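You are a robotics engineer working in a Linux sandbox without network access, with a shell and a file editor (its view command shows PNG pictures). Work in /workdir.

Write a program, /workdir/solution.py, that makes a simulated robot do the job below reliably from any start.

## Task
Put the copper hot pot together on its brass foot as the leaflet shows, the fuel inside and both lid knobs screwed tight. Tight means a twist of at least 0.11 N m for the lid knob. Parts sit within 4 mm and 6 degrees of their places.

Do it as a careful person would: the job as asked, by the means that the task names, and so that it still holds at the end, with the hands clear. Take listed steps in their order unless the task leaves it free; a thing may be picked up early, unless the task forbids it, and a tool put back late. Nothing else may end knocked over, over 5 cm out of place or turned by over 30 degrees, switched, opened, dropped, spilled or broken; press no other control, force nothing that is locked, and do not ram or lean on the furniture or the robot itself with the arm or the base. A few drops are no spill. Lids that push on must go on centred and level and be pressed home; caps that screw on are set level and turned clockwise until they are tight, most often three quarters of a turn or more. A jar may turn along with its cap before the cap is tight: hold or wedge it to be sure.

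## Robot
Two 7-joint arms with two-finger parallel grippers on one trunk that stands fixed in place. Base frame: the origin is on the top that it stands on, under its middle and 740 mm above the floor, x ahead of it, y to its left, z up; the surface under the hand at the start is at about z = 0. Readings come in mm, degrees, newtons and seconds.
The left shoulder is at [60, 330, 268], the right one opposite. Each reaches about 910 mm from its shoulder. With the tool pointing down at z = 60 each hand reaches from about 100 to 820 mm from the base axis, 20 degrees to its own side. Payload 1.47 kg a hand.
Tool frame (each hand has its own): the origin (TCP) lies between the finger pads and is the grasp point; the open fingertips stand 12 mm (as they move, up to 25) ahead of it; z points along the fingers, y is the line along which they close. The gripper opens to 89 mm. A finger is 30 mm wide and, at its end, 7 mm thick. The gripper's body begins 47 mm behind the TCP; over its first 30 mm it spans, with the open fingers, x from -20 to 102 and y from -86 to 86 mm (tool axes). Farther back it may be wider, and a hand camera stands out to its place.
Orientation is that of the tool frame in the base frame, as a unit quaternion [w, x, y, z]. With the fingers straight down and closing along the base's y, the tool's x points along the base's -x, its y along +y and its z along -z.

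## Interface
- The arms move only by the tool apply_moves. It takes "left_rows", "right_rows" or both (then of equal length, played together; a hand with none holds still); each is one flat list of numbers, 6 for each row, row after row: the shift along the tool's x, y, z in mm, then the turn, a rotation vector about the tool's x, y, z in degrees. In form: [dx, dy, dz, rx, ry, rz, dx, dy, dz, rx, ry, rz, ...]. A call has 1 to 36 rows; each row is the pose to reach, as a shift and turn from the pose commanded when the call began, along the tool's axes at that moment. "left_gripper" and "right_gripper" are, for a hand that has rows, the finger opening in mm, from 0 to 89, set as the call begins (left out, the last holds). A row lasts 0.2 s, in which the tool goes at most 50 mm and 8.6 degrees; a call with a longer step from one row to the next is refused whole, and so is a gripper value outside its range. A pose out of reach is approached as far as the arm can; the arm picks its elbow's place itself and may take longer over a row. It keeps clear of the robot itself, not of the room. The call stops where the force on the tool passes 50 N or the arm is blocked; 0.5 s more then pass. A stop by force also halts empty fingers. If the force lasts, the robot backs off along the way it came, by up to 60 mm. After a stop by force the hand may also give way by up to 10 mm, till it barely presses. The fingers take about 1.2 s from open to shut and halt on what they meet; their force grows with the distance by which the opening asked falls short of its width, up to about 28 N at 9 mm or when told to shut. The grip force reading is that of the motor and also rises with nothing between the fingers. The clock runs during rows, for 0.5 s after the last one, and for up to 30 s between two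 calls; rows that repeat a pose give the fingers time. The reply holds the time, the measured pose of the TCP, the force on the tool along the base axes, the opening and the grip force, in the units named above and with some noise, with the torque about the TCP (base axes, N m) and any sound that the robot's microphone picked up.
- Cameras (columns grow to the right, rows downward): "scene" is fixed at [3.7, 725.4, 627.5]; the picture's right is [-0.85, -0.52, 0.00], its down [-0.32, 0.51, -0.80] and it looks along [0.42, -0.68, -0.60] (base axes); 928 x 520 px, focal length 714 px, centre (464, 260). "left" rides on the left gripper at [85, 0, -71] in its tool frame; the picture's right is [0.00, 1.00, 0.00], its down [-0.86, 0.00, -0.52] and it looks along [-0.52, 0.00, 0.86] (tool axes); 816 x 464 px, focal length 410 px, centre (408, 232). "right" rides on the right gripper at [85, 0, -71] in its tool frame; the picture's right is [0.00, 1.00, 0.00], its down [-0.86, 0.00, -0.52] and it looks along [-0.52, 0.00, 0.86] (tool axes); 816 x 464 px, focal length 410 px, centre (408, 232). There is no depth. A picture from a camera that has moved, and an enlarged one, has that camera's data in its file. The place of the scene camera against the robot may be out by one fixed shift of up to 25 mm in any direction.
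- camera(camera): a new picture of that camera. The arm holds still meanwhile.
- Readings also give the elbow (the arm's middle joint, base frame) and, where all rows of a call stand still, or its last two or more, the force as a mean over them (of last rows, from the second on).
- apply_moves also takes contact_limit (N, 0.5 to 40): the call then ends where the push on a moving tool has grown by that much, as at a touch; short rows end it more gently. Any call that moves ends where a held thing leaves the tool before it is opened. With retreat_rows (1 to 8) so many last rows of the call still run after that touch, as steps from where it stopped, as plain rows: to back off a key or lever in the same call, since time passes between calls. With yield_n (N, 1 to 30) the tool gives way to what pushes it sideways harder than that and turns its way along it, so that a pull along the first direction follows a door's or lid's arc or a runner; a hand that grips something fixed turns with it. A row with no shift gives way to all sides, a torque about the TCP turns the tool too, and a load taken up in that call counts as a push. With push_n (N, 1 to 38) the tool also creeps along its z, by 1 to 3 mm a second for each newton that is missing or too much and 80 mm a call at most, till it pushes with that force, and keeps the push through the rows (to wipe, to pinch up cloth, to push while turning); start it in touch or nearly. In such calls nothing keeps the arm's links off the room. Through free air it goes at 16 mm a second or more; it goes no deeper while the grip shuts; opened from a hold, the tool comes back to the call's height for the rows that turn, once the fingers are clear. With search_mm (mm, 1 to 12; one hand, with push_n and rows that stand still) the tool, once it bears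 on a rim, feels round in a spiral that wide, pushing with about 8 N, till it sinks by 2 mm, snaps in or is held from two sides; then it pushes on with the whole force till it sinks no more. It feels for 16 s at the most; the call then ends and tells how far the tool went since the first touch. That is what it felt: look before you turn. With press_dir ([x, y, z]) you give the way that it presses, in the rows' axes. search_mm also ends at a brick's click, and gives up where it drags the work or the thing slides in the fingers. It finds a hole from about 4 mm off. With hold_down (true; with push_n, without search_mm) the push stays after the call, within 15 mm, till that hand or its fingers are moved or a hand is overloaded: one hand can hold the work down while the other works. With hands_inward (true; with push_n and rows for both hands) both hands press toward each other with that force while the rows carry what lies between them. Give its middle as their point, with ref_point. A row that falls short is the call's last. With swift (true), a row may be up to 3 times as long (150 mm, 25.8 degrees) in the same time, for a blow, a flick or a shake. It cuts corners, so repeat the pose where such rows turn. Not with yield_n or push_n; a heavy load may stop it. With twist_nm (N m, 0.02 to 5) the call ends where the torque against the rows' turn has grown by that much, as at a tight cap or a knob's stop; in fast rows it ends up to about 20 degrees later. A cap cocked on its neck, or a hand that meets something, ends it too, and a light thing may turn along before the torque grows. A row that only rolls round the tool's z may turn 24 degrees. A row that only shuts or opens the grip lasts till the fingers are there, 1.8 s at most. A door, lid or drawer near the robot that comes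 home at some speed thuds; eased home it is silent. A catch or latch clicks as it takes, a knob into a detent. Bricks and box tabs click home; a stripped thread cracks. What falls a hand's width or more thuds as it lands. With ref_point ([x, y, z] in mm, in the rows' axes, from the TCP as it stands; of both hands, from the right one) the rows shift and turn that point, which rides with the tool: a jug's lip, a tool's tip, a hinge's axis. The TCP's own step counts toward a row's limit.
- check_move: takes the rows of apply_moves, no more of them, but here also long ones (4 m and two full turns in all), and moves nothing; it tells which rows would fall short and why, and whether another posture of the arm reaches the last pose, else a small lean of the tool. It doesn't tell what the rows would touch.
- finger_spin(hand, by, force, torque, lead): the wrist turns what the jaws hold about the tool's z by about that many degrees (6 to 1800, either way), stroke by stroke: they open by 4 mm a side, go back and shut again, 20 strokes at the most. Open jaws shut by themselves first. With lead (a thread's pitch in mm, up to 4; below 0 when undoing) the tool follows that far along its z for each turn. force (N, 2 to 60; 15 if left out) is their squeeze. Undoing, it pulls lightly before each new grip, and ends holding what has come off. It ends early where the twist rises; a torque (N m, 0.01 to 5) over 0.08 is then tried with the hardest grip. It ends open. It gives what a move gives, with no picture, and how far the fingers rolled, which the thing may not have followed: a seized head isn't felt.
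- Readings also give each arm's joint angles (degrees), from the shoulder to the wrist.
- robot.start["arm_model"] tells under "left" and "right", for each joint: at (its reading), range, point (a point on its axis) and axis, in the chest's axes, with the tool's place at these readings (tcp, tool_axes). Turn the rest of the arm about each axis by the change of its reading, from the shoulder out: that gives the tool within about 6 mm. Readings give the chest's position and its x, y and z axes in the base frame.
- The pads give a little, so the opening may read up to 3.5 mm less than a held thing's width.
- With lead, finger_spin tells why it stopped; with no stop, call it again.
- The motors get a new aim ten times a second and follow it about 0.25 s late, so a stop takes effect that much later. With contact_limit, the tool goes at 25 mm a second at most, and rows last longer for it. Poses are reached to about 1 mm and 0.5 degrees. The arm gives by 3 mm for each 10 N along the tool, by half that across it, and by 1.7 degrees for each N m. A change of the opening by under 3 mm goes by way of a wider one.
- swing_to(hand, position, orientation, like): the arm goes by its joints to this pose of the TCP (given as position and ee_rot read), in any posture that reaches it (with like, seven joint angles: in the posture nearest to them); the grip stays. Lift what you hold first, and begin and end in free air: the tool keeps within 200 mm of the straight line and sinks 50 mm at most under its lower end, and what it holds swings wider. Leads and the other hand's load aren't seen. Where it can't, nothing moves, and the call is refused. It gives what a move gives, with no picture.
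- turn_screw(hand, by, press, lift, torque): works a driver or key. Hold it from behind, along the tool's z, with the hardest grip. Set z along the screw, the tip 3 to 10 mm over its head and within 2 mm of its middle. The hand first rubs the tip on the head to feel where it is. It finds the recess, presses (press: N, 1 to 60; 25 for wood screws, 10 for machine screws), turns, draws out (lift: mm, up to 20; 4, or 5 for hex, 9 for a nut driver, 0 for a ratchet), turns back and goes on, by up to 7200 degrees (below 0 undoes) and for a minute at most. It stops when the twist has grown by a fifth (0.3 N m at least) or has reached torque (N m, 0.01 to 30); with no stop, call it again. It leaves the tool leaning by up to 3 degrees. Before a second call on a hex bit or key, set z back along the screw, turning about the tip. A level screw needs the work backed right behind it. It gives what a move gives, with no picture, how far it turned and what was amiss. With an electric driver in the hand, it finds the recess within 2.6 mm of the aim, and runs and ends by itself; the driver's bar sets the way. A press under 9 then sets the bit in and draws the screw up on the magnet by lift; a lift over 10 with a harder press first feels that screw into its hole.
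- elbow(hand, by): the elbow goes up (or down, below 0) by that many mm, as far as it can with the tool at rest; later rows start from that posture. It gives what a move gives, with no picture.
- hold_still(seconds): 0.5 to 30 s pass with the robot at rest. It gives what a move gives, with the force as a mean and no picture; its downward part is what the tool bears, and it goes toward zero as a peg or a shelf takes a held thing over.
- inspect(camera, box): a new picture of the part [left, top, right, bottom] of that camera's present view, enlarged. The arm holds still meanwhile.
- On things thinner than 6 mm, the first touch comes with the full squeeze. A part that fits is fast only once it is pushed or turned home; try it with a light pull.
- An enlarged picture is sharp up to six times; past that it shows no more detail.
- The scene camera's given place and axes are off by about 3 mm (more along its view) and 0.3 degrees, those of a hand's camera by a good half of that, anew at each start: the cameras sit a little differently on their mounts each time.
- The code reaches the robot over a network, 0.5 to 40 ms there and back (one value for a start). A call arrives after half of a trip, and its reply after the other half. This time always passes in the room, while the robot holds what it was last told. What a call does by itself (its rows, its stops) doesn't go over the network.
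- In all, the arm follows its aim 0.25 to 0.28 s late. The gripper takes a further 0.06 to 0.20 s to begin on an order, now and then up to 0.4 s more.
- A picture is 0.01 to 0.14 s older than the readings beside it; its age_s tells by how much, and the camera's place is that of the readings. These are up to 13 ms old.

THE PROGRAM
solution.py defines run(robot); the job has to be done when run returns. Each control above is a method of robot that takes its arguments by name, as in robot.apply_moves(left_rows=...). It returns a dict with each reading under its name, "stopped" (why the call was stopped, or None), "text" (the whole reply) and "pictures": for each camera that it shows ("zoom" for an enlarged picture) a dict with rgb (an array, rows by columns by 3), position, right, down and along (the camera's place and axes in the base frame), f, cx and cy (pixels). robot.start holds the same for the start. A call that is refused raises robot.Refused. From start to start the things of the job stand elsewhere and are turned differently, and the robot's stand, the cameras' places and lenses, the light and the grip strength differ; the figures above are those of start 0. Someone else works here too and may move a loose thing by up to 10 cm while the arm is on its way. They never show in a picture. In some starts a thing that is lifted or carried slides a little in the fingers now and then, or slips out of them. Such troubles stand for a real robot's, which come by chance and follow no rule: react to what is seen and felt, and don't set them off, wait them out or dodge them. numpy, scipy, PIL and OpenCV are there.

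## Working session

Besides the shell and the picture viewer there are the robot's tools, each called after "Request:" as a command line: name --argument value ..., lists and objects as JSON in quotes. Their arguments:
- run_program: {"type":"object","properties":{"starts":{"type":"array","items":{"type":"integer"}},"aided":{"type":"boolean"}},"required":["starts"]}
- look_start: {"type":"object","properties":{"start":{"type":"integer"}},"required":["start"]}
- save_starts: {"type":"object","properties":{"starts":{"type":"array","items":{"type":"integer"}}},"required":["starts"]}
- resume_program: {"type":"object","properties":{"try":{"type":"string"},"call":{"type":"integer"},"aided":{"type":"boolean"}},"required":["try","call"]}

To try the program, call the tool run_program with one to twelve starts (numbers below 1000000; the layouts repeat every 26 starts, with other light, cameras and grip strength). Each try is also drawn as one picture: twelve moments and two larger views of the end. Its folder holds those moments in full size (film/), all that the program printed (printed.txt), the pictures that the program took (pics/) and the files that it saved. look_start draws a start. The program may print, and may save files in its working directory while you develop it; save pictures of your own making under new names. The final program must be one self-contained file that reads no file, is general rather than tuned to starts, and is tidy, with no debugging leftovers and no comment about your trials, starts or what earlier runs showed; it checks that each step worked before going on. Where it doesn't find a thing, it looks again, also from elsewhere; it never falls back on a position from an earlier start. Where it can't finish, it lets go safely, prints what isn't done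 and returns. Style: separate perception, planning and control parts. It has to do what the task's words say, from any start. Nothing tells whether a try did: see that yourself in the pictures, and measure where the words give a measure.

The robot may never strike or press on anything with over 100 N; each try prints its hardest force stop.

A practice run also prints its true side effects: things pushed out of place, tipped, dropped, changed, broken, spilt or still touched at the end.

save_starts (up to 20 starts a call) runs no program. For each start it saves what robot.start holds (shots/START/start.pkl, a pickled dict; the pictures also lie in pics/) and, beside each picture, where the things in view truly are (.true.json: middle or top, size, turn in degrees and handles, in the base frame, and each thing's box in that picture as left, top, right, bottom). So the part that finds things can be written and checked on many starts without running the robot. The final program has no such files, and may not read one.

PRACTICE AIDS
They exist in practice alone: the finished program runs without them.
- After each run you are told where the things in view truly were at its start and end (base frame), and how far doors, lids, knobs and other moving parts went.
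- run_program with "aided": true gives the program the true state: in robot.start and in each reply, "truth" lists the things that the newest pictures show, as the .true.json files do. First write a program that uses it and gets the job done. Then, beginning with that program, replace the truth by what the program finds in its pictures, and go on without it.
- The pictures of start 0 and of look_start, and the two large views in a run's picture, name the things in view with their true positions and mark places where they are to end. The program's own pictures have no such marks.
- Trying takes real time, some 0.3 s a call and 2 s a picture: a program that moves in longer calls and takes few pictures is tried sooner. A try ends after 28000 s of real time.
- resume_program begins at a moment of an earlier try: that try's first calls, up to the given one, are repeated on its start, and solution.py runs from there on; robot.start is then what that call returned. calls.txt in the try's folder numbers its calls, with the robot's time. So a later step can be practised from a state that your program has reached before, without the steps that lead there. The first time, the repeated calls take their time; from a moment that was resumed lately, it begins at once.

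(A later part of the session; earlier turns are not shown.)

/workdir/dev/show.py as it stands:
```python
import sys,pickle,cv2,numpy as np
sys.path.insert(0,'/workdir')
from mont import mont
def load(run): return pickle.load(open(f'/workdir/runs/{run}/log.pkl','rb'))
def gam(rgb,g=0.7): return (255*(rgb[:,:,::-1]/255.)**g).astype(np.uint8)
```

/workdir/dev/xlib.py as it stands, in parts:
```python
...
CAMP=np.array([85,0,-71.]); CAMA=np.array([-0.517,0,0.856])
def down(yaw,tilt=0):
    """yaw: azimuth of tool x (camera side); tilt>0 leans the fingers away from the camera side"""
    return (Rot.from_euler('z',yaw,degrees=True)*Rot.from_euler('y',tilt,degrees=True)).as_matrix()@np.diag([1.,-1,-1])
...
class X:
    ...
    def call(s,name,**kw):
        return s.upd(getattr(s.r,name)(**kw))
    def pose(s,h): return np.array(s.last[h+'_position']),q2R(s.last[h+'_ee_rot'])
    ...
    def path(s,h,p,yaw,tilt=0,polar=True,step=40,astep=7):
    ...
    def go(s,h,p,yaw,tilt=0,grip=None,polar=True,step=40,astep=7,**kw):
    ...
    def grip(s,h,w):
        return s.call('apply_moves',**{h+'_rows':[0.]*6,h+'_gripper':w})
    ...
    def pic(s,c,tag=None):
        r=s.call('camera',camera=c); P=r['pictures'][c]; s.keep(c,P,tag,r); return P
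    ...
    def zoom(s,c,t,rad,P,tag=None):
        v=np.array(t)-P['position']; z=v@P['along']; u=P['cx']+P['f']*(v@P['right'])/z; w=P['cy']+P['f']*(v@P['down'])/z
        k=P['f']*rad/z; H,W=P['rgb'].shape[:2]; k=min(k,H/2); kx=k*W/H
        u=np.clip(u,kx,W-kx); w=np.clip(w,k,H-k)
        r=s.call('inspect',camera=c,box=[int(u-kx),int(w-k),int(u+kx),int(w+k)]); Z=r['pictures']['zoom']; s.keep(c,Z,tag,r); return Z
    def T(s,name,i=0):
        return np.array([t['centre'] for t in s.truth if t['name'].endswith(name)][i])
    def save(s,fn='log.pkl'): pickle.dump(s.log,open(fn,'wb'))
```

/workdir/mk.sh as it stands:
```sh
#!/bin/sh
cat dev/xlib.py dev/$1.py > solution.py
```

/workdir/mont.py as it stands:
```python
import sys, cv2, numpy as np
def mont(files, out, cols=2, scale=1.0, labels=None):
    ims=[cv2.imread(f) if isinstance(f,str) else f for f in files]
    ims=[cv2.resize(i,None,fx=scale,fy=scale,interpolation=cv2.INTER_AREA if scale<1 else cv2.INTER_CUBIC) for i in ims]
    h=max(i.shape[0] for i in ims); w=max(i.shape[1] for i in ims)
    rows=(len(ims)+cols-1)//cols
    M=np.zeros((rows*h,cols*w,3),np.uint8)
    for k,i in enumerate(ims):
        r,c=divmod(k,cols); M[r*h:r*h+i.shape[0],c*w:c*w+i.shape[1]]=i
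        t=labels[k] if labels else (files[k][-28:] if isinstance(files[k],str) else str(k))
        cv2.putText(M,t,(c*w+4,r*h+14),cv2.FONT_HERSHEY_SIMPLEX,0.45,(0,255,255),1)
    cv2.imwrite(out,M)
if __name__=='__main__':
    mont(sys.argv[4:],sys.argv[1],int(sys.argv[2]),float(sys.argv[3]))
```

View /workdir/v/a.png

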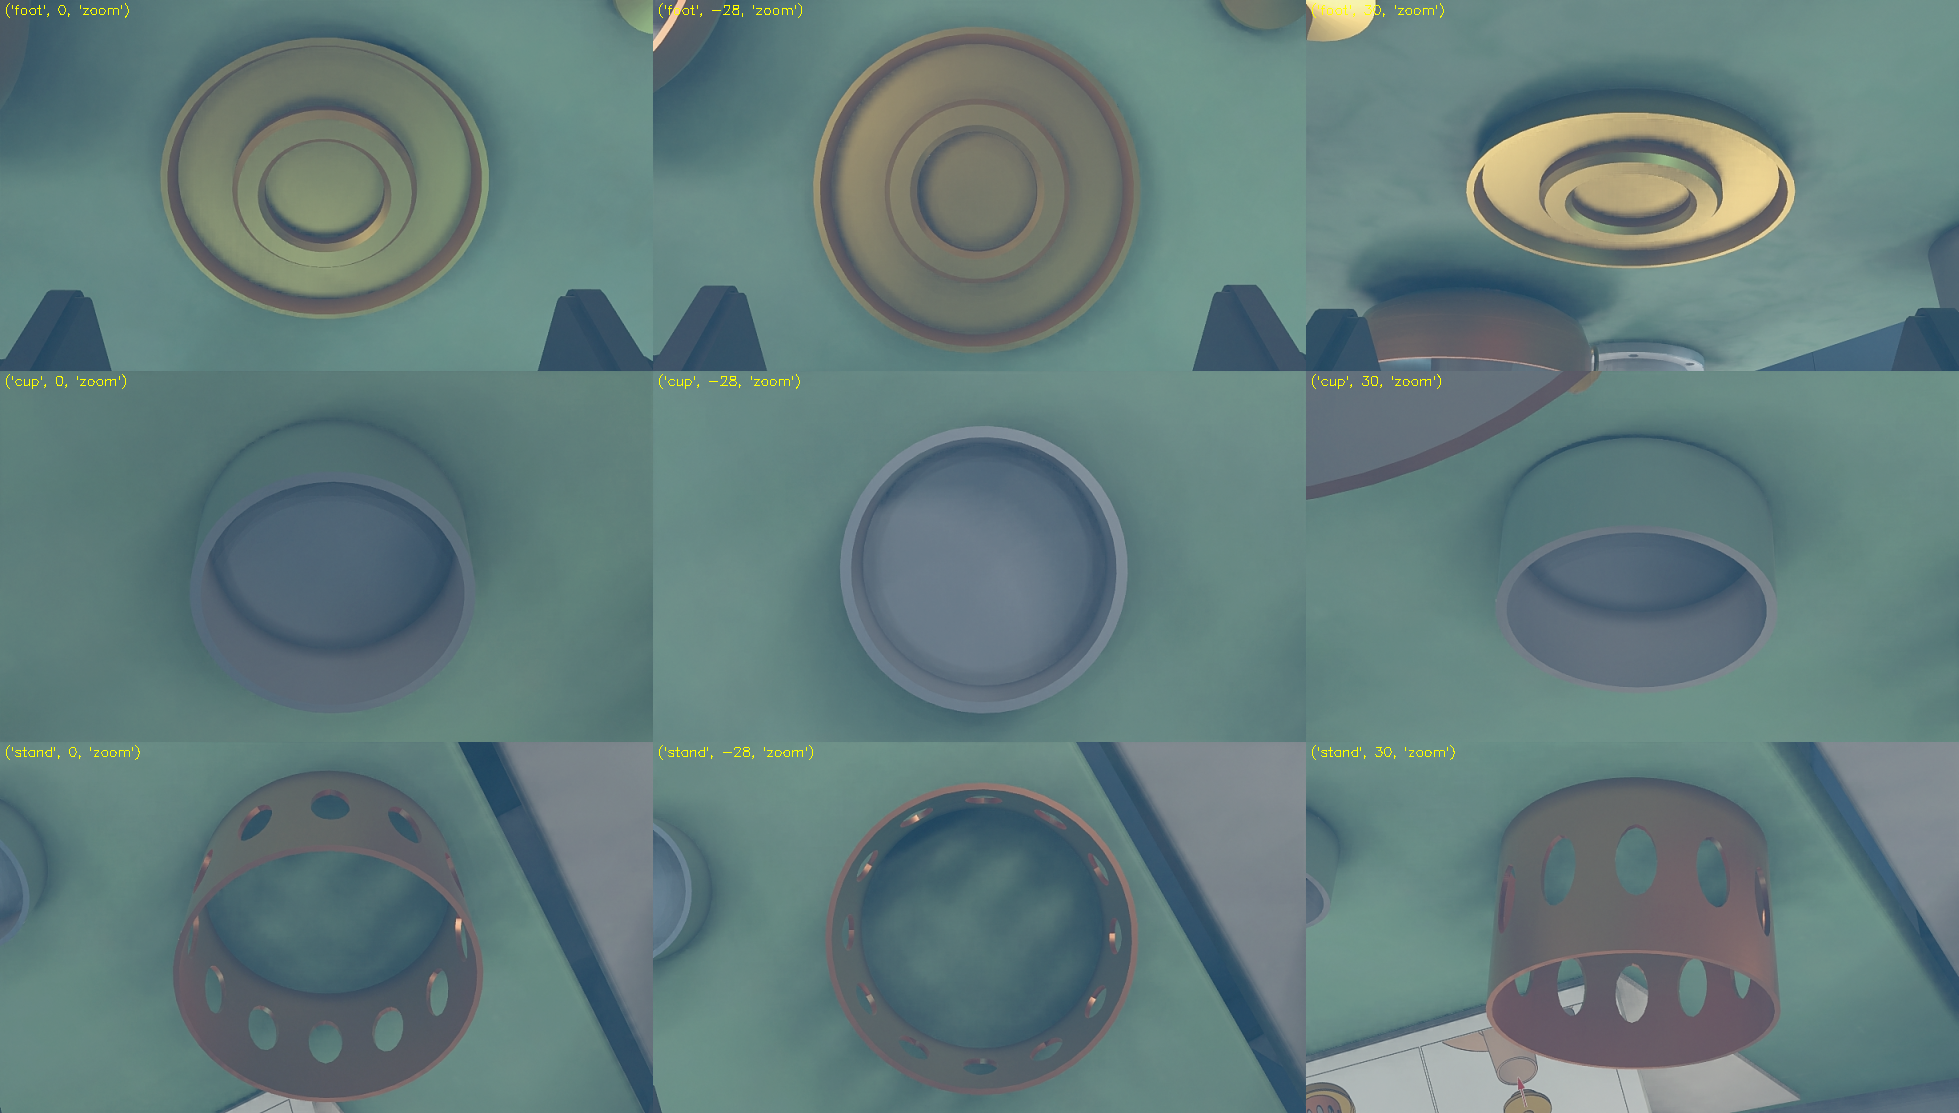

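View /workdir/v/b.png

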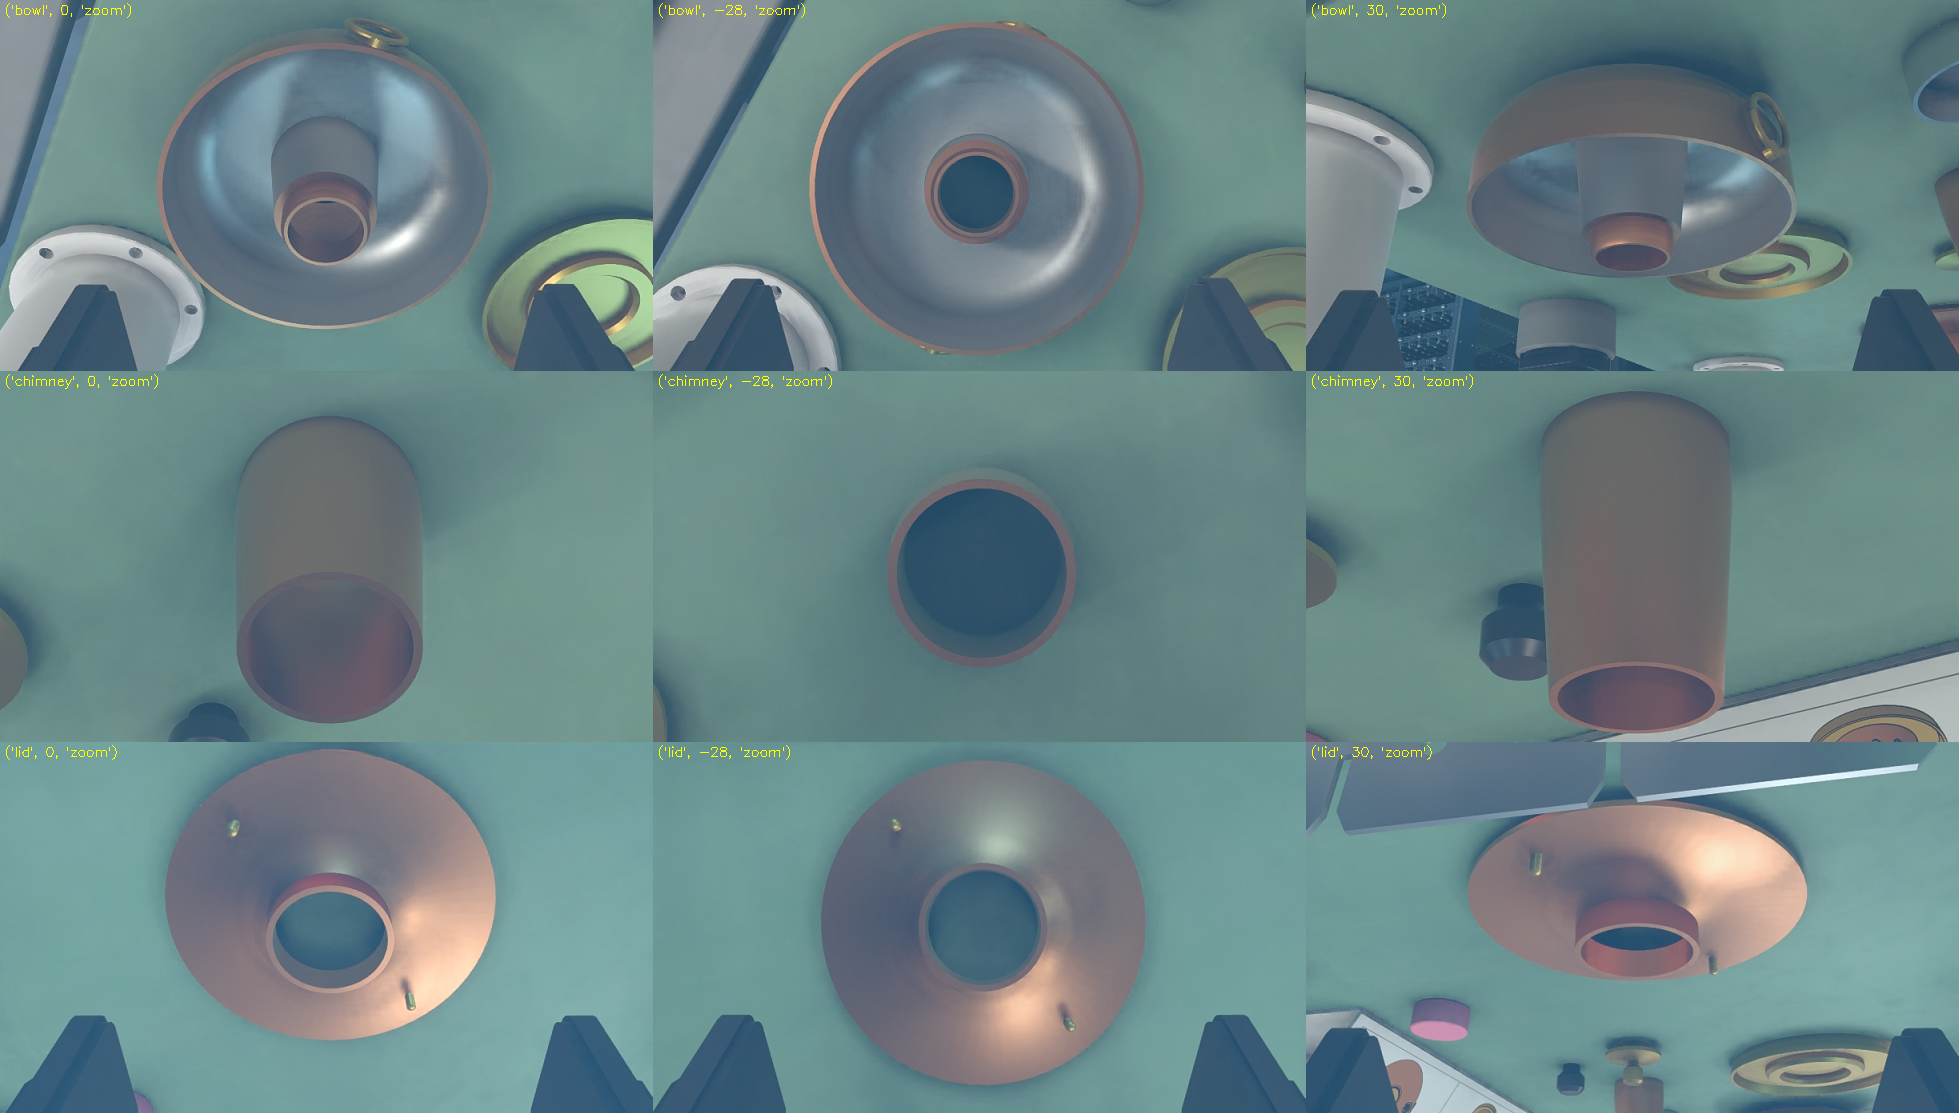

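View /workdir/v/c.png

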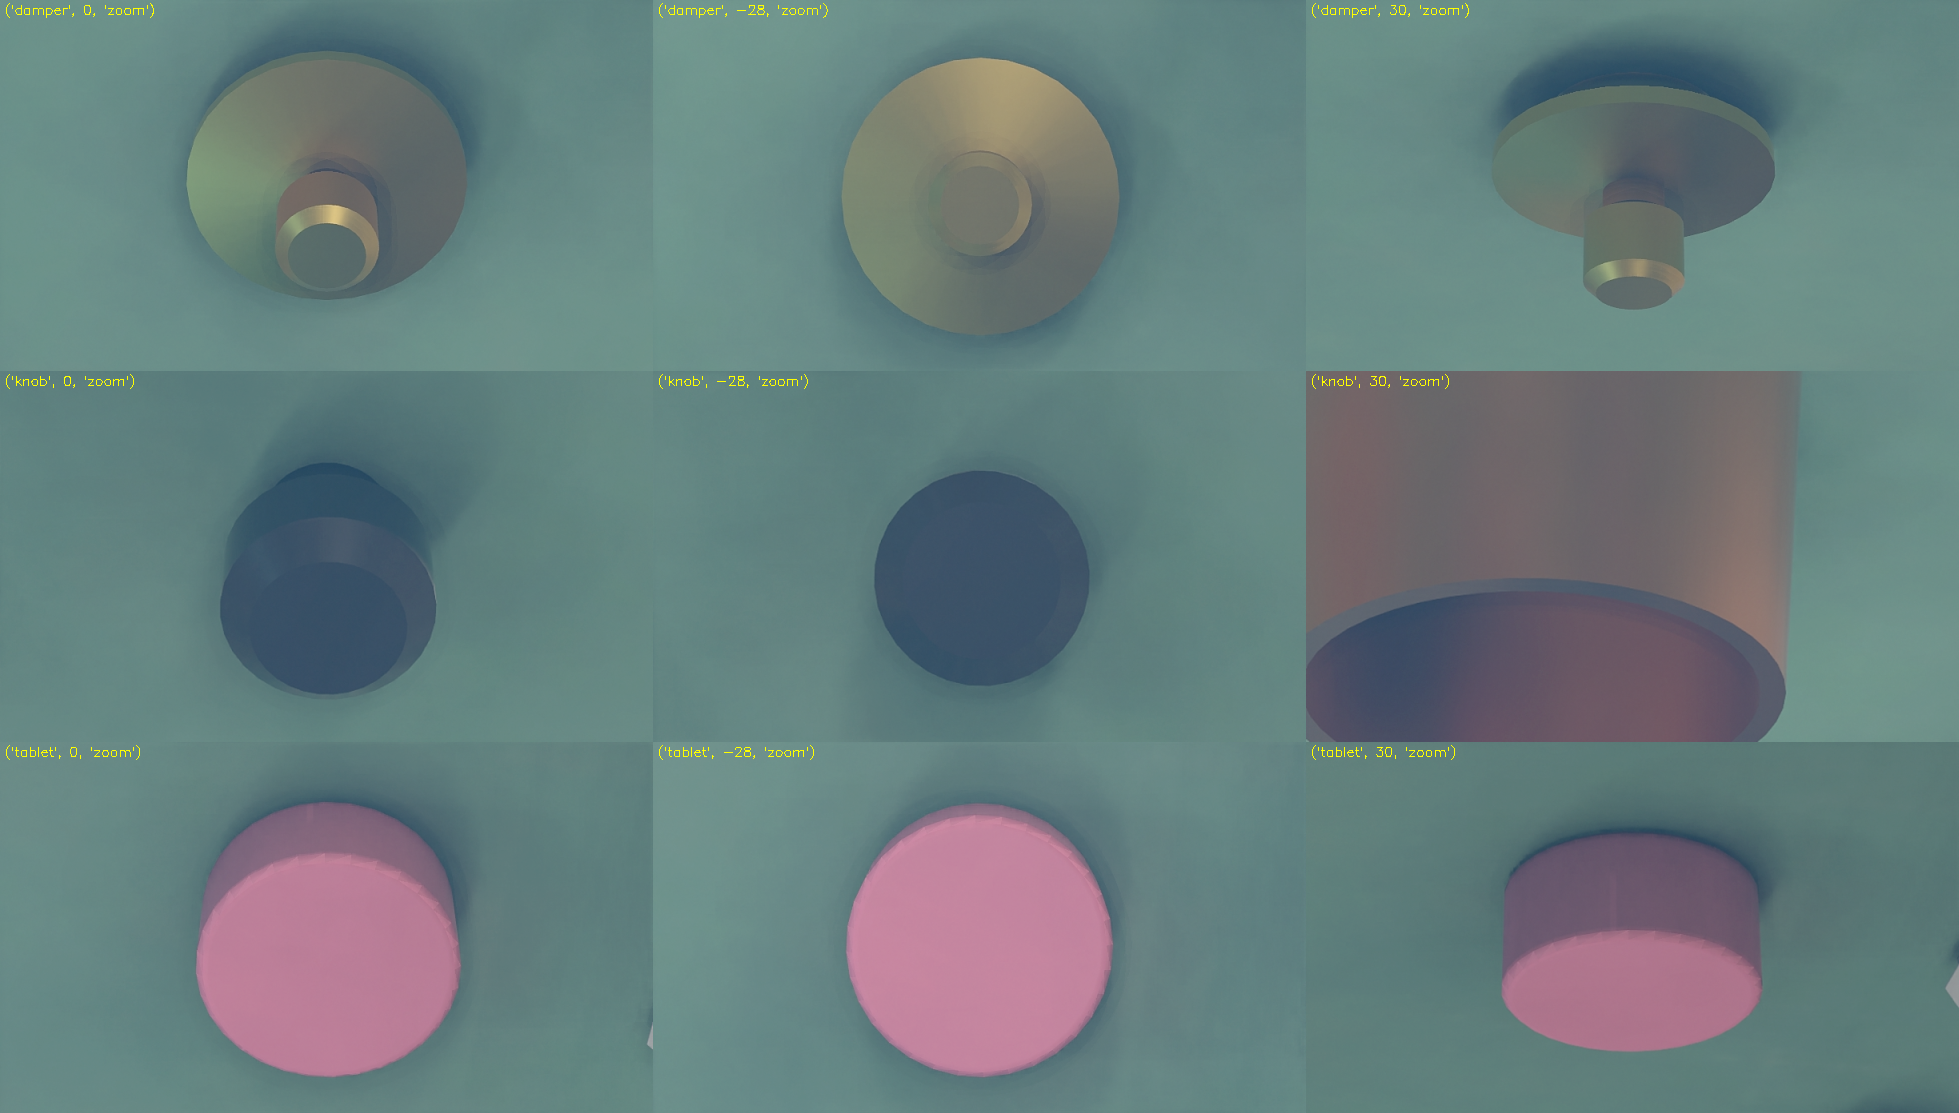

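```bash
cd /workdir; python3 -c "
import json,collections,pickle
S=collections.defaultdict(collections.Counter)
for s in range(30):
    for c in ['scene','left','right']:
        for t in json.load(open(f'shots/{s}/pics/000_{c}.true.json'))['things']:
            S[t['name']][(tuple(t['size']),tuple(t['foot_top_z']),t['tilt'])]+=1
for k,v in S.items(): print(k,dict(v) if len(v)<6 else len(v))
"
cat > dev/geo.py <<'E'
import numpy as np, cv2
from scipy.ndimage import map_coordinates
def proj(P,X):
    v=np.asarray(X)-P['position']; z=v@P['along']
    return np.stack([P['cx']+P['f']*(v@P['right'])/z,P['cy']+P['f']*(v@P['down'])/z],-1)
def circ(c,r,z,n=120):
    a=np.arange(n)*2*np.pi/n
    return np.stack([c[0]+r*np.cos(a),c[1]+r*np.sin(a),np.full(n,z)],-1)
def grad(P,s=1.0):
    im=cv2.GaussianBlur(np.sqrt(P['rgb'].astype(np.float32)/255),(0,0),s)
    return cv2.Sobel(im,cv2.CV_32F,1,0,ksize=3)/8,cv2.Sobel(im,cv2.CV_32F,0,1,ksize=3)/8
def samp(im,uv):
    sh=uv.shape[:-1]; m=uv.reshape(-1,uv.shape[-2],2).astype(np.float32)-0.5
    return cv2.remap(im,m[...,0],m[...,1],cv2.INTER_LINEAR,borderMode=cv2.BORDER_CONSTANT).reshape(sh+(-1,))
def rz_map(P,c,rs,zs,G=None):
    gx,gy=G or grad(P); a=np.arange(120)*2*np.pi/120
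    out=np.zeros((len(zs),len(rs)))
    for i,z in enumerate(zs):
        X=np.stack([c[0]+rs[:,None]*np.cos(a),c[1]+rs[:,None]*np.sin(a),np.full((len(rs),120),z)],-1)
        uv=proj(P,X); t=np.roll(uv,-1,1)-np.roll(uv,1,1); t/=np.linalg.norm(t,axis=-1,keepdims=True)+1e-9
        g=np.linalg.norm(samp(gx,uv)*t[...,1:]-samp(gy,uv)*t[...,:1],axis=-1)
        out[i]=np.sqrt(np.minimum(g,0.04)).mean(1)
    return out
E
cat > dev/g1.py <<'E'
import sys; sys.path.insert(0,'dev')
from show import *; from geo import *
from scipy.optimize import minimize
from scipy.ndimage import maximum_filter
L=load('005_start4')
main={'foot':((222,51),73,14,14),'cup':((387,238),26,22,22),'stand':((461,337),46,58,58),'bowl':((226,259),81,52,75),'chimney':((385,103),19,70,70),'lid':((327,-240),30,31,31),'damper':((370,-13),23,9,32),'knob':((435,34),12.5,20,25),'tablet':((488,-118),19.5,18,18)}
ims=[]
for n,(c,r,z,H) in main.items():
    S=[l['pic'] for l in L if l['tag'][0]==n and l['tag'][2]=='zoom' and l['tag'][1]!=40 and not (n=='knob' and l['tag'][1]==30)]
    Gs=[grad(P) for P in S]
    R={'chimney':26,'lid':83}.get(n,r+2)
    rs=np.arange(2,R,0.25); zs=np.arange(-3,H+4,0.25)
    best=None
    rr=np.arange(r-3,r+3,0.25); zz=np.arange(z-5,z+5,0.5)
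    for dx in np.arange(-3,3.1,0.5):
        for dy in np.arange(-3,3.1,0.5):
            m=rz_map(S[1],(c[0]+dx,c[1]+dy),rr,np.array([z]),Gs[1]).max()
            if best is None or m>best[0]: best=(m,(c[0]+dx,c[1]+dy))
    f=lambda cc:-sum(rz_map(P,cc,rr,zz,G) for P,G in zip(S,Gs)).max()
    cc=minimize(f,best[1],method='Nelder-Mead',options=dict(initial_simplex=np.array(best[1])+np.array([[0,0],[.5,0],[0,.5]]),xatol=0.05,maxfev=50)).x
    M=sum(rz_map(P,cc,rs,zs,G) for P,G in zip(S,Gs))/len(S)
    pk=(maximum_filter(M,5)==M); idx=np.argwhere(pk); idx=sorted(idx,key=lambda i:-M[tuple(i)])[:10]
    print(n,cc.round(2),cc-c,[(float(rs[j]),float(zs[i]),round(float(M[i,j]),3)) for i,j in idx])
E
python3 dev/g1.py
```

```text
brass foot {((146.0, 146.0, 14.0), (0.0, 14.0), 0): 87}
fuel cup {((52.0, 52.0, 22.0), (0.0, 22.0), 0): 90}
fuel tablet {((39.0, 39.0, 18.0), (0.0, 18.0), 0): 90}
vented stand {((92.0, 92.0, 58.0), (0.0, 58.0), 0): 90}
copper bowl {((162.0, 162.0, 75.0), (0.0, 75.0), 0): 90}
copper chimney {((49.0, 49.0, 70.0), (0.0, 70.0), 0): 90}
ring lid {((162.0, 162.0, 31.0), (0.0, 31.0), 0): 90}
brass damper {((46.0, 46.0, 32.0), (0.0, 32.0), 0): 90}
lid knob {((25.0, 25.0, 25.0), (0.0, 25.0), 0): 180}
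copper pot leaflet {((420.0, 193.0, 265.0), (0.0, 265.0), 0): 72}
slotted divider {((225.0, 2.0, 54.0), (10.0, 64.0), 0): 144, ((225.0, 2.0, 54.0), (10.0, 64.0), 180): 126}
bitter melon ring {((42.0, 42.0, 18.0), (4.0, 22.0), 0): 99}
divider rack {((125.0, 170.0, 28.0), (0.0, 28.0), 0): 51}
food tray {((150.0, 300.0, 11.0), (0.0, 11.0), 0): 12}
skewer leaflet {((420.0, 193.0, 265.0), (0.0, 265.0), 0): 3}
nine-cell pot leaflet {((420.0, 193.0, 265.0), (0.0, 265.0), 0): 3}
pierced corn round {((43.0, 43.0, 25.0), (4.0, 29.0), 0): 27}
pierced lotus slice {((52.0, 52.0, 15.0), (4.0, 19.0), 0): 3}
fish cake tube {((28.0, 28.0, 26.0), (4.0, 30.0), 0): 3}
foot [219.73  51.28] [-2.26792908  0.28475952] [(72.75, 15.5, 0.17), (69.75, 15.0, 0.16), (69.5, 16.0, 0.158), (27.0, 12.0, 0.144), (27.5, 9.5, 0.141), (29.75, 15.0, 0.137), (38.75, 15.25, 0.135), (41.75, 11.25, 0.134), (29.5, 16.75, 0.134), (66.75, 6.5, 0.133)]
cup [388.54 237.7 ] [ 1.53815913 -0.30021918] [(24.0, 23.0, 0.163), (26.0, 23.0, 0.143), (26.0, 21.75, 0.114), (24.0, 21.25, 0.099), (26.25, 19.5, 0.098), (24.75, 1.25, 0.097), (24.75, 0.25, 0.095), (27.0, 2.5, 0.094), (25.5, 25.75, 0.094), (24.0, -0.5, 0.093)]
stand [462.48 336.48] [ 1.48290062 -0.52318192] [(43.25, 59.5, 0.178), (45.0, 59.5, 0.175), (44.75, 1.25, 0.113), (43.75, 56.0, 0.097), (45.0, 20.0, 0.088), (44.25, 22.75, 0.087), (2.25, 60.0, 0.086), (44.5, 21.5, 0.086), (43.25, 19.0, 0.083), (47.5, 40.25, 0.082)]
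bowl [223.66 258.95] [-2.34000778 -0.05251312] [(17.0, 76.5, 0.175), (17.75, 76.75, 0.173), (17.0, 75.25, 0.168), (19.0, 76.0, 0.163), (79.0, 58.25, 0.16), (79.75, 57.0, 0.158), (77.0, 57.75, 0.146), (77.5, 56.0, 0.144), (76.25, 59.75, 0.136), (17.25, 60.25, 0.135)]
chimney [386.24 102.89] [ 1.24091721 -0.10757828] [(17.75, 72.0, 0.166), (20.0, 71.75, 0.163), (24.25, 2.25, 0.096), (20.25, 68.75, 0.087), (22.0, 0.0, 0.081), (24.25, 5.0, 0.077), (22.5, -1.75, 0.077), (22.75, 38.0, 0.073), (20.25, 54.0, 0.072), (20.0, 57.75, 0.072)]
lid [ 325.22 -240.39] [-1.77651978 -0.39239502] [(26.5, 30.0, 0.193), (81.25, 8.0, 0.19), (29.5, 30.25, 0.164), (26.75, 15.0, 0.155), (30.25, 24.25, 0.123), (30.5, 20.5, 0.12), (28.25, 1.0, 0.113), (28.0, 3.0, 0.111), (28.75, -2.25, 0.11), (26.0, 22.0, 0.109)]
damper [370.66 -14.59] [ 0.65897369 -1.58647919] [(22.75, 13.0, 0.139), (8.0, 31.75, 0.138), (6.0, 34.0, 0.137), (23.0, 10.0, 0.114), (8.0, 22.0, 0.092), (22.5, 15.25, 0.09), (22.5, 16.5, 0.09), (22.25, 17.75, 0.088), (7.75, 35.0, 0.085), (8.0, 27.25, 0.083)]
knob [435.85  32.6 ] [ 0.84614587 -1.40334773] [(12.5, 21.75, 0.162), (12.5, 20.5, 0.141), (9.0, 25.75, 0.093), (12.5, 11.75, 0.086), (13.25, 13.25, 0.077), (13.5, 11.0, 0.072), (12.5, 9.25, 0.069), (11.75, 27.75, 0.066), (13.75, 8.75, 0.066), (12.5, 6.75, 0.064)]
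tablet [ 487.86 -118.75] [-0.13907409 -0.74946392] [(19.25, 19.5, 0.174), (19.25, 3.0, 0.11), (19.5, 6.5, 0.078), (19.75, 11.75, 0.077), (21.25, 7.5, 0.067), (21.25, 9.0, 0.066), (21.0, 10.5, 0.066), (16.75, -2.25, 0.064), (21.25, 1.75, 0.058), (2.0, 9.25, 0.051)]
```

```bash
cd /workdir; cat > dev/g2.py <<'E'
import sys; sys.path.insert(0,'dev')
from show import *; from geo import *
from scipy.optimize import least_squares
from scipy.spatial.transform import Rotation as Rot
from scipy.ndimage import maximum_filter
np.set_printoptions(precision=2,suppress=True,linewidth=160)
L=load('005_start4')
init={'foot':((219.7,51.3),(222,51),[(72.75,15.5),(69.75,15.3)],14),'cup':((388.5,237.7),(387,238),[(24,23),(26,23)],22),'stand':((462.5,336.5),(461,337),[(43.25,59.5),(45,59.5)],58),
'bowl':((223.7,258.95),(226,259),[(17,76.5),(19,76)],75),'chimney':((386.2,102.9),(385,103),[(17.75,72),(20,71.75)],70)}
def cor(P,m):
    A=np.array([P['right'],P['down'],P['along']]).T; Q=dict(P); Q['position']=P['position']+A@m[:3]
    A=A@Rot.from_rotvec(m[3:6],degrees=True).as_matrix(); Q['right'],Q['down'],Q['along']=A.T; return Q
def edges(P,G,X,w):
    uv=proj(P,X); t=np.roll(uv,-1,0)-np.roll(uv,1,0); t/=np.linalg.norm(t,axis=-1,keepdims=True); n=np.stack([t[:,1],-t[:,0]],-1)
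    s=np.arange(-w,w+.01,0.25); q=uv[:,None]+s[:,None]*n[:,None]
    g=np.linalg.norm(samp(G[0],q)*n[:,None,:1]+samp(G[1],q)*n[:,None,1:],axis=-1)
    k=g.argmax(1); ok=(k>0)&(k<len(s)-1)&(g.max(1)>0.004)
    return uv+s[k][:,None]*n,n,ok
names=list(init); S=[]
for i,n in enumerate(names):
    for l in L:
        if l['tag'][0]==n and l['tag'][2]=='zoom': S.append((i,l['pic'],grad(l['pic'])))
def unpack(p): return p[:6],p[6:16].reshape(5,2),p[16:26].reshape(5,2),p[26:31]
p=np.r_[np.zeros(6),np.ravel([init[n][0] for n in names]),np.ravel([[r for r,z in init[n][2]] for n in names]),[init[n][2][0][1] for n in names]]
for it,w in enumerate([3,3,3,2,2,2]):
    m,C,R,Z=unpack(p); E=[]
    for i,P,G in S:
        for j in range(2): E.append((i,j,P)+edges(cor(P,m),G,circ(C[i],R[i,j],Z[i]),w))
    def res(p):
        m,C,R,Z=unpack(p); o=[]
        for i,j,P,e,n,ok in E: o.append((((proj(cor(P,m),circ(C[i],R[i,j],Z[i]))-e)*n).sum(1))[ok]*0.3)
        o.append((C-[init[n][1] for n in names]).ravel()/0.3); o.append((Z-[init[n][3] for n in names])/0.3); o.append(m/[2,2,2,.2,.2,.2])
        return np.concatenate(o)
    r=least_squares(res,p,loss='soft_l1',f_scale=1); p=r.x; m,C,R,Z=unpack(p)
    print(np.median(abs(r.fun))/0.3,m)
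print(C,R,Z)
np.save('dev/m4.npy',m)
main={'foot':(C[0],75,14),'cup':(C[1],28,22),'stand':(C[2],48,58),'bowl':(C[3],83,75),'chimney':(C[4],27,70)}
for n,(cc,Rm,H) in main.items():
    SS=[cor(l['pic'],m) for l in L if l['tag'][0]==n and l['tag'][2]=='zoom']
    rs=np.arange(2,Rm,0.125); zs=np.arange(-3,H+4,0.25)
    M=sum(rz_map(P,cc,rs,zs) for P in SS)/3
    pk=(maximum_filter(M,9)==M); idx=np.argwhere(pk); idx=sorted(idx,key=lambda i:-M[tuple(i)])[:12]
    print(n,[(float(rs[j]),float(zs[i]),round(float(M[i,j]),3)) for i,j in idx])
E
time python3 dev/g2.py
```

```text
0.32616162055173914 [-0.49 -0.76 -2.45  0.13  0.02  0.13]
0.3007510343606988 [-0.44 -0.8  -2.99  0.16  0.04  0.14]
0.2738043307938246 [-0.37 -0.77 -3.3   0.18  0.05  0.16]
0.27662944571267883 [-0.32 -0.9  -3.05  0.16  0.05  0.17]
0.26102274079464594 [-0.27 -1.03 -3.07  0.13  0.06  0.18]
0.25597051756093625 [-0.23 -1.08 -3.02  0.13  0.06  0.18]
[[220.78  51.63]
 [387.11 238.53]
 [461.21 337.14]
 [225.46 259.99]
 [385.15 103.44]] [[73.92 70.85]
 [24.16 26.2 ]
 [43.7  45.54]
 [17.27 17.27]
 [18.08 20.13]] [13.76 22.58 58.81 76.09 70.99]
foot [(73.75, 14.25, 0.176), (70.875, 14.0, 0.169), (27.625, 11.5, 0.151), (30.375, 14.25, 0.148), (67.75, 5.25, 0.144), (27.5, 7.25, 0.143), (39.375, 14.0, 0.143), (39.375, 15.25, 0.142), (42.375, 9.75, 0.139), (28.25, 3.0, 0.135), (25.375, 6.0, 0.134), (42.25, 11.5, 0.134)]
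cup [(24.125, 22.5, 0.173), (26.25, 22.5, 0.152), (25.25, 0.75, 0.098), (27.25, 2.0, 0.095), (23.75, 4.5, 0.083), (23.75, 7.0, 0.082), (22.5, 19.25, 0.078), (21.5, 24.5, 0.072), (19.875, 14.0, 0.071), (20.125, 10.25, 0.071), (22.125, 25.5, 0.071), (22.25, 24.0, 0.07)]
stand [(43.75, 58.75, 0.184), (45.5, 58.75, 0.179), (43.0, 61.75, 0.118), (45.375, 0.0, 0.113), (45.5, 19.0, 0.089), (43.875, 18.25, 0.085), (43.75, 19.5, 0.085), (2.375, 59.0, 0.084), (44.875, 22.75, 0.084), (47.75, 42.25, 0.081), (46.0, 15.25, 0.08), (46.75, 12.25, 0.08)]
bowl [(17.25, 76.25, 0.2), (18.875, 76.0, 0.178), (80.5, 57.25, 0.177), (78.0, 57.0, 0.175), (24.5, 63.25, 0.154), (20.375, 74.75, 0.144), (17.25, 61.5, 0.141), (17.75, 59.75, 0.138), (20.125, 78.0, 0.134), (19.375, 60.25, 0.132), (20.75, 71.75, 0.132), (17.75, 70.0, 0.128)]
chimney [(20.125, 71.0, 0.175), (18.125, 71.0, 0.174), (17.75, 73.75, 0.118), (24.625, 0.75, 0.095), (22.25, -1.5, 0.085), (20.625, 52.75, 0.073), (18.75, 53.75, 0.072), (23.625, 30.75, 0.071), (22.0, 52.25, 0.07), (24.0, 26.0, 0.07), (24.125, 24.5, 0.07), (22.75, 51.75, 0.07)]
real	0m29.593s
user	0m30.378s
sys	0m1.088s
```

```bash
cd /workdir; cat > dev/x2.py <<'E'
import time
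def run(robot):
    x=X(robot)
    t=x.T('foot')+[0,0,7]
    for h,o,az in (('left','right',-60),('right','left',67)):
        x.go(o,[330,-560 if o=='right' else 560,330],-40 if o=='right' else 40)
        for rel,dist,tilt,off in [(-130,200,0,0),(-130,330,0,0),(-70,200,0,0),(-70,300,-25,0),(0,200,0,0),(0,330,0,60),(0,330,0,-60),(70,200,0,0),(70,300,-25,0),(130,200,0,0),(130,330,20,0)]:
            yaw=az+rel
            e=np.array([-np.sin(np.radians(yaw)),np.cos(np.radians(yaw)),0])*off*2
            R=down(yaw,tilt); p=t+e-R@CAMA*dist-R@CAMP
            if p[2]<130: p=t+e-R@CAMA*(dist+40)-R@CAMP
            x.go(h,p,yaw,tilt)
            a=x.pose(h)
            x.call('hold_still',seconds=0.5); b=x.pose(h)
            x.call('hold_still',seconds=1.0); c=x.pose(h)
            print(h,rel,dist,tilt,'err',a[0]-p,b[0]-p,c[0]-p,Rot.from_matrix(R.T@c[1]).as_rotvec(degrees=True))
            P=x.pic(h,('foot',h,'full'))
            x.zoom(h,t,85,P,('foot',h,'zoom'))
        for w in (89,60,40,25,0):
            x.go(h,[330,-120,150],az-60); x.grip(h,w); x.call('hold_still',seconds=0.5)
            x.pic(h,('fingers',h,w))
            x.go(h,[200,-120,45],az-60)
            x.call('hold_still',seconds=0.5)
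            r=x.go(h,[200,-120,0],az-60,step=2,contact_limit=3)
            r2=x.call('hold_still',seconds=1.0)
            print(h,w,x.last[h+'_grip_width'],r[h+'_position'],r[h+'_ft_force'],r2[h+'_position'],r2[h+'_ft_force'])
            if w==0: print(r['text'])
            x.go(h,[200,-120,150],az-60)
        x.grip(h,89)
    x.save()
E
./mk.sh x2
```

```text
(no output)
```

Request:
run_program --starts '[4]' --aided true

```text
start 4: the program ran to its end; ended at 259 s after 208 calls; force stops 0; side effects: none; picture: runs/006_start4/film.png
truly, at the start (base frame, mm): brass foot middle [222.0, 51.0, 7.0], turned 161.0 degrees; fuel cup middle [387.0, 238.0, 11.0], turned 6.0 degrees; fuel tablet middle [488.0, -118.0, 9.0], turned 90.0 degrees; vented stand middle [461.0, 337.0, 29.0], turned 89.0 degrees; copper bowl middle [226.0, 259.0, 38.0], turned 14.0 degrees; copper chimney middle [385.0, 103.0, 35.0], turned -5.0 degrees; ring lid middle [327.0, -240.0, 16.0], turned -59.0 degrees; brass damper middle [370.0, -13.0, 16.0], turned -4.0 degrees; lid knob middle [551.0, -204.0, 13.0], turned -3.0 degrees; lid knob middle [435.0, 34.0, 13.0], turned -34.0 degrees; copper pot leaflet middle [629.0, 84.0, 133.0], turned -88.0 degrees; slotted divider middle [346.0, -386.0, 37.0], turned 0.0 degrees; slotted divider middle [346.0, -421.0, 37.0], turned 0.0 degrees; slotted divider middle [346.0, -456.0, 37.0], turned 0.0 degrees; divider rack middle [346.0, -439.0, 14.0], turned -90.0 degrees; slotted divider middle [346.0, -491.0, 37.0], turned 0.0 degrees
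truly, at the end (base frame, mm): brass foot middle [222.0, 51.0, 7.0], turned 161.0 degrees; fuel cup middle [387.0, 238.0, 11.0], turned 6.0 degrees; fuel tablet middle [488.0, -118.0, 9.0], turned 90.0 degrees; vented stand middle [461.0, 337.0, 29.0], turned 89.0 degrees; copper bowl middle [226.0, 259.0, 38.0], turned 14.0 degrees; copper chimney middle [385.0, 103.0, 35.0], turned -5.0 degrees; ring lid middle [327.0, -240.0, 16.0], turned -59.0 degrees; brass damper middle [370.0, -13.0, 16.0], turned -4.0 degrees; lid knob middle [551.0, -204.0, 13.0], turned -3.0 degrees; lid knob middle [435.0, 34.0, 13.0], turned -34.0 degrees; pierced corn round middle [302.0, 582.0, 17.0], turned 124.0 degrees; pierced corn round middle [375.0, 582.0, 17.0], turned 141.0 degrees; bitter melon ring middle [302.0, 508.0, 13.0], turned 124.0 degrees; bitter melon ring middle [375.0, 508.0, 13.0], turned 141.0 degrees; slotted divider middle [346.0, -386.0, 37.0], turned 0.0 degrees; pierced corn round middle [229.0, 582.0, 17.0], turned 107.0 degrees
 changed by as much as was asked; the commanded pose now lies on the row's line, as far along as the tool got
short right [200, -120, 0] [ 0.6  0.2 12.2]
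right 89 88.6 [200.6, -119.8, 12.2] [-0.4, -0.3, 0.7] [200.6, -119.8, 12.3] [-0.4, 0.3, 1.0]
STOP right stopped in row 15 (right hand): the force on the tool changed by as much as was asked; the commanded pose now lies on the row's line, as far along as the tool got
short right [200, -120, 0] [-0.2  1.1 21.2]
right 60 60.1 [199.8, -118.9, 21.2] [0.2, -0.4, 0.8] [199.8, -118.9, 21.2] [0.1, -0.5, 0.3]
short right [200, -120, 45] [-2.4  0.6 -1.8]
STOP right stopped in row 13 (right hand): the force on the tool changed by as much as was asked; the commanded pose now lies on the row's line, as far along as the tool got
short right [200, -120, 0] [ 0.   1.  24.3]
right 40 40.1 [200.0, -119.0, 24.3] [0.8, -0.7, 0.3] [200.0, -119.0, 24.3] [1.0, 0.3, 0.2]
short right [200, -120, 45] [-1.1  0.6  3.1]
STOP right stopped in row 14 (right hand): the force on the tool changed by as much as was asked; the commanded pose now lies on the row's line, as far along as the tool got
short right [200, -120, 0] [ 0.4  1.6 25.1]
right 25 24.7 [200.4, -118.4, 25.1] [-0.7, -1.0, 1.4] [200.2, -119.6, 25.2] [-0.3, 0.7, 0.0]
STOP right stopped in row 13 (right hand): the force on the tool changed by as much as was asked; the commanded pose now lies on the row's line, as far along as the tool got
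short right [200, -120, 0] [-0.5  0.3 24.4]
right 0 0.1 [199.5, -119.7, 24.4] [0.9, 0.1, 0.8] [199.5, -119.7, 24.4] [-0.4, 0.3, -0.3]
time: 254.2
left_position: [330.4, 559.3, 328.2]
left_ee_rot: [-0.003, 0.94, 0.341, 0.0]
left_ft_force: [0.4, 0.0, -0.4]
left_wrist_torque: [-0.01, -0.03, -0.06]
left_grip_width: 88.9
left_finger_force: 0.1
left_joint angles: [-33.6, -24.4, -5.2, 124.0, -2.5, 80.2, 2.0]
left_elbow: [-4.5, 292.8, 555.1]
right_position: [199.5, -119.7, 24.4]
right_ee_rot: [0.0, 0.998, 0.061, 0.0]
right_ft_force: [0.9, 0.1, 0.8]
right_wrist_torque: [0.01, -0.01, 0.0]
right_grip_width: 0.1
right_finger_force: 22.3
right_joint angles: [34.5, -14.3, 27.6, 172.3, 18.4, 21.4, 37.2]
right_elbow: [24.3, -328.1, 562.9]
right joints allow a turn about the tool's z of: [110.0, -270.0]
chest position: [0.1, 0.1, 267.9]
chest axes: [[1.0, 0.0, 0.0], [0.0, 1.0, 0.0], [0.0, 0.0, 1.0]]
stopped in row 13 (right hand): the force on the tool changed by as much as was asked; the commanded pose now lies on the row's line, as far along as the tool got
```

```bash
cd /workdir; grep -v '^STOP\|^short' runs/006_start4/printed.txt | head -16 | cut -c1-170;  grep -v '^STOP\|^short' runs/006_start4/printed.txt | grep "^right .*err" | cut -c1-170; python3 -c "
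import sys; sys.path.insert(0,'dev')
from show import *
L=load('006_start4')
S=[l for l in L if l['tag'][0]=='fingers' and l['tag'][1]=='left']
mont([gam(l['pic']['rgb']) for l in S],'v/a.png',3,0.7,[str(l['tag']) for l in S])
"
```

```text
left -130 200 0 err [ 0.49 -0.09  0.06] [ 1.09 -0.19 -0.04] [ 1.09 -0.09 -0.04] [-0.12 -0.1   0.1 ]
left -130 330 0 err [-0.59 -0.57 -0.08] [-0.39 -0.67  0.22] [-0.39 -0.67  0.22] [ 0.23 -0.02 -0.02]
left -70 200 0 err [-0.98  1.04 -1.54] [-0.98  0.94 -1.44] [-0.98  0.94 -1.54] [-0.1  -0.05 -0.05]
left -70 300 -25 err [0.96 0.82 1.78] [1.06 1.02 1.38] [1.06 1.12 1.38] [ 0.06 -0.1   0.24]
left 0 200 0 err [-1.14 -1.16  0.46] [-1.04 -0.96  0.56] [-1.04 -0.96  0.66] [-0.17 -0.3  -0.1 ]
left 0 330 0 err [-1.43  1.24  0.82] [-1.63  1.14  0.52] [-1.53  1.04  0.52] [0.06 0.1  0.  ]
left 0 330 0 err [ 2.02  0.94 -1.98] [ 1.92  0.84 -2.08] [ 1.82  0.84 -1.98] [0.06 0.1  0.  ]
left 70 200 0 err [ 0.01 -1.19  1.26] [-0.29 -1.59  1.56] [-0.29 -1.59  1.56] [-0.2  -0.36  0.13]
left 70 300 -25 err [ 0.36  0.7  -1.22] [ 0.46  0.3  -1.32] [ 0.46  0.4  -1.42] [ 0.2   0.06 -0.3 ]
left 130 200 0 err [-0.47 -0.12  0.46] [-0.87 -0.12  0.36] [-0.87 -0.12  0.36] [-0.13  0.19  0.2 ]
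left 130 330 20 err [-1.55  0.54 -0.95] [-1.45  0.04 -1.35] [-1.55  0.04 -1.45] [-0.08 -0.   -0.14]
left 89 88.8 [198.2, -119.7, 12.3] [-0.2, 1.1, 0.4] [198.2, -119.7, 12.4] [-0.5, 0.0, 0.3]
left 60 59.8 [200.0, -120.4, 21.0] [-0.4, 0.3, 0.3] [200.0, -120.4, 21.1] [0.2, 0.1, 0.7]
left 40 40.1 [199.9, -119.3, 24.3] [0.2, 0.0, 0.1] [200.0, -119.4, 24.4] [0.1, 0.5, -0.3]
left 25 25.0 [199.9, -121.1, 25.1] [-0.7, -0.8, 1.2] [199.8, -121.1, 25.1] [-0.2, -0.3, 0.4]
left 0 0.0 [200.8, -120.9, 24.5] [0.1, 0.8, 0.7] [200.8, -120.9, 24.5] [-1.0, -0.6, 1.1]
right -130 200 0 err [ 0.86 -0.98  0.96] [ 1.06 -1.08  0.96] [ 1.06 -1.08  0.96] [-0.1   0.06  0.03]
right -130 330 0 err [-1.07 -0.32 -0.08] [-1.07 -0.02 -0.38] [-1.07 -0.12 -0.38] [ 0.    0.   -0.07]
right -70 200 0 err [-0.93  1.45 -1.14] [-0.83  1.05 -1.04] [-0.83  1.05 -1.04] [ 0.23 -0.12 -0.02]
right -70 300 -25 err [-0.73  0.32  0.38] [-0.53  0.72  0.48] [-0.53  0.72  0.48] [-0.02  0.18 -0.07]
right 0 200 0 err [ 1.03 -0.67  0.16] [ 0.93 -0.97  0.06] [ 0.93 -0.97  0.06] [ 0.16 -0.03  0.26]
right 0 330 0 err [ 18.81 -14.99 -15.58] [ 19.21 -15.19 -15.68] [ 19.21 -15.19 -15.68] [-0.32  0.06 -0.16]
right 0 330 0 err [ 0.79  0.68 -0.08] [1.09 0.48 0.02] [1.09 0.48 0.02] [ 0.22 -0.13 -0.16]
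right 70 200 0 err [-2.12  0.35  0.26] [-1.92  0.55  0.46] [-1.92  0.45  0.46] [ 0.06 -0.15  0.18]
right 70 300 -25 err [ 1.24 -1.08  0.88] [ 1.44 -0.68  0.88] [ 1.44 -0.68  0.88] [-0.04  0.22  0.18]
right 130 200 0 err [ 0.27 -0.37 -0.24] [ 0.37 -0.47 -0.04] [ 0.37 -0.47 -0.04] [ 0.13 -0.1  -0.36]
right 130 330 20 err [ 32.9   14.47 -12.05] [ 33.2   14.67 -12.15] [ 33.2   14.67 -12.15] [ 0.03  6.53 -0.03]
```

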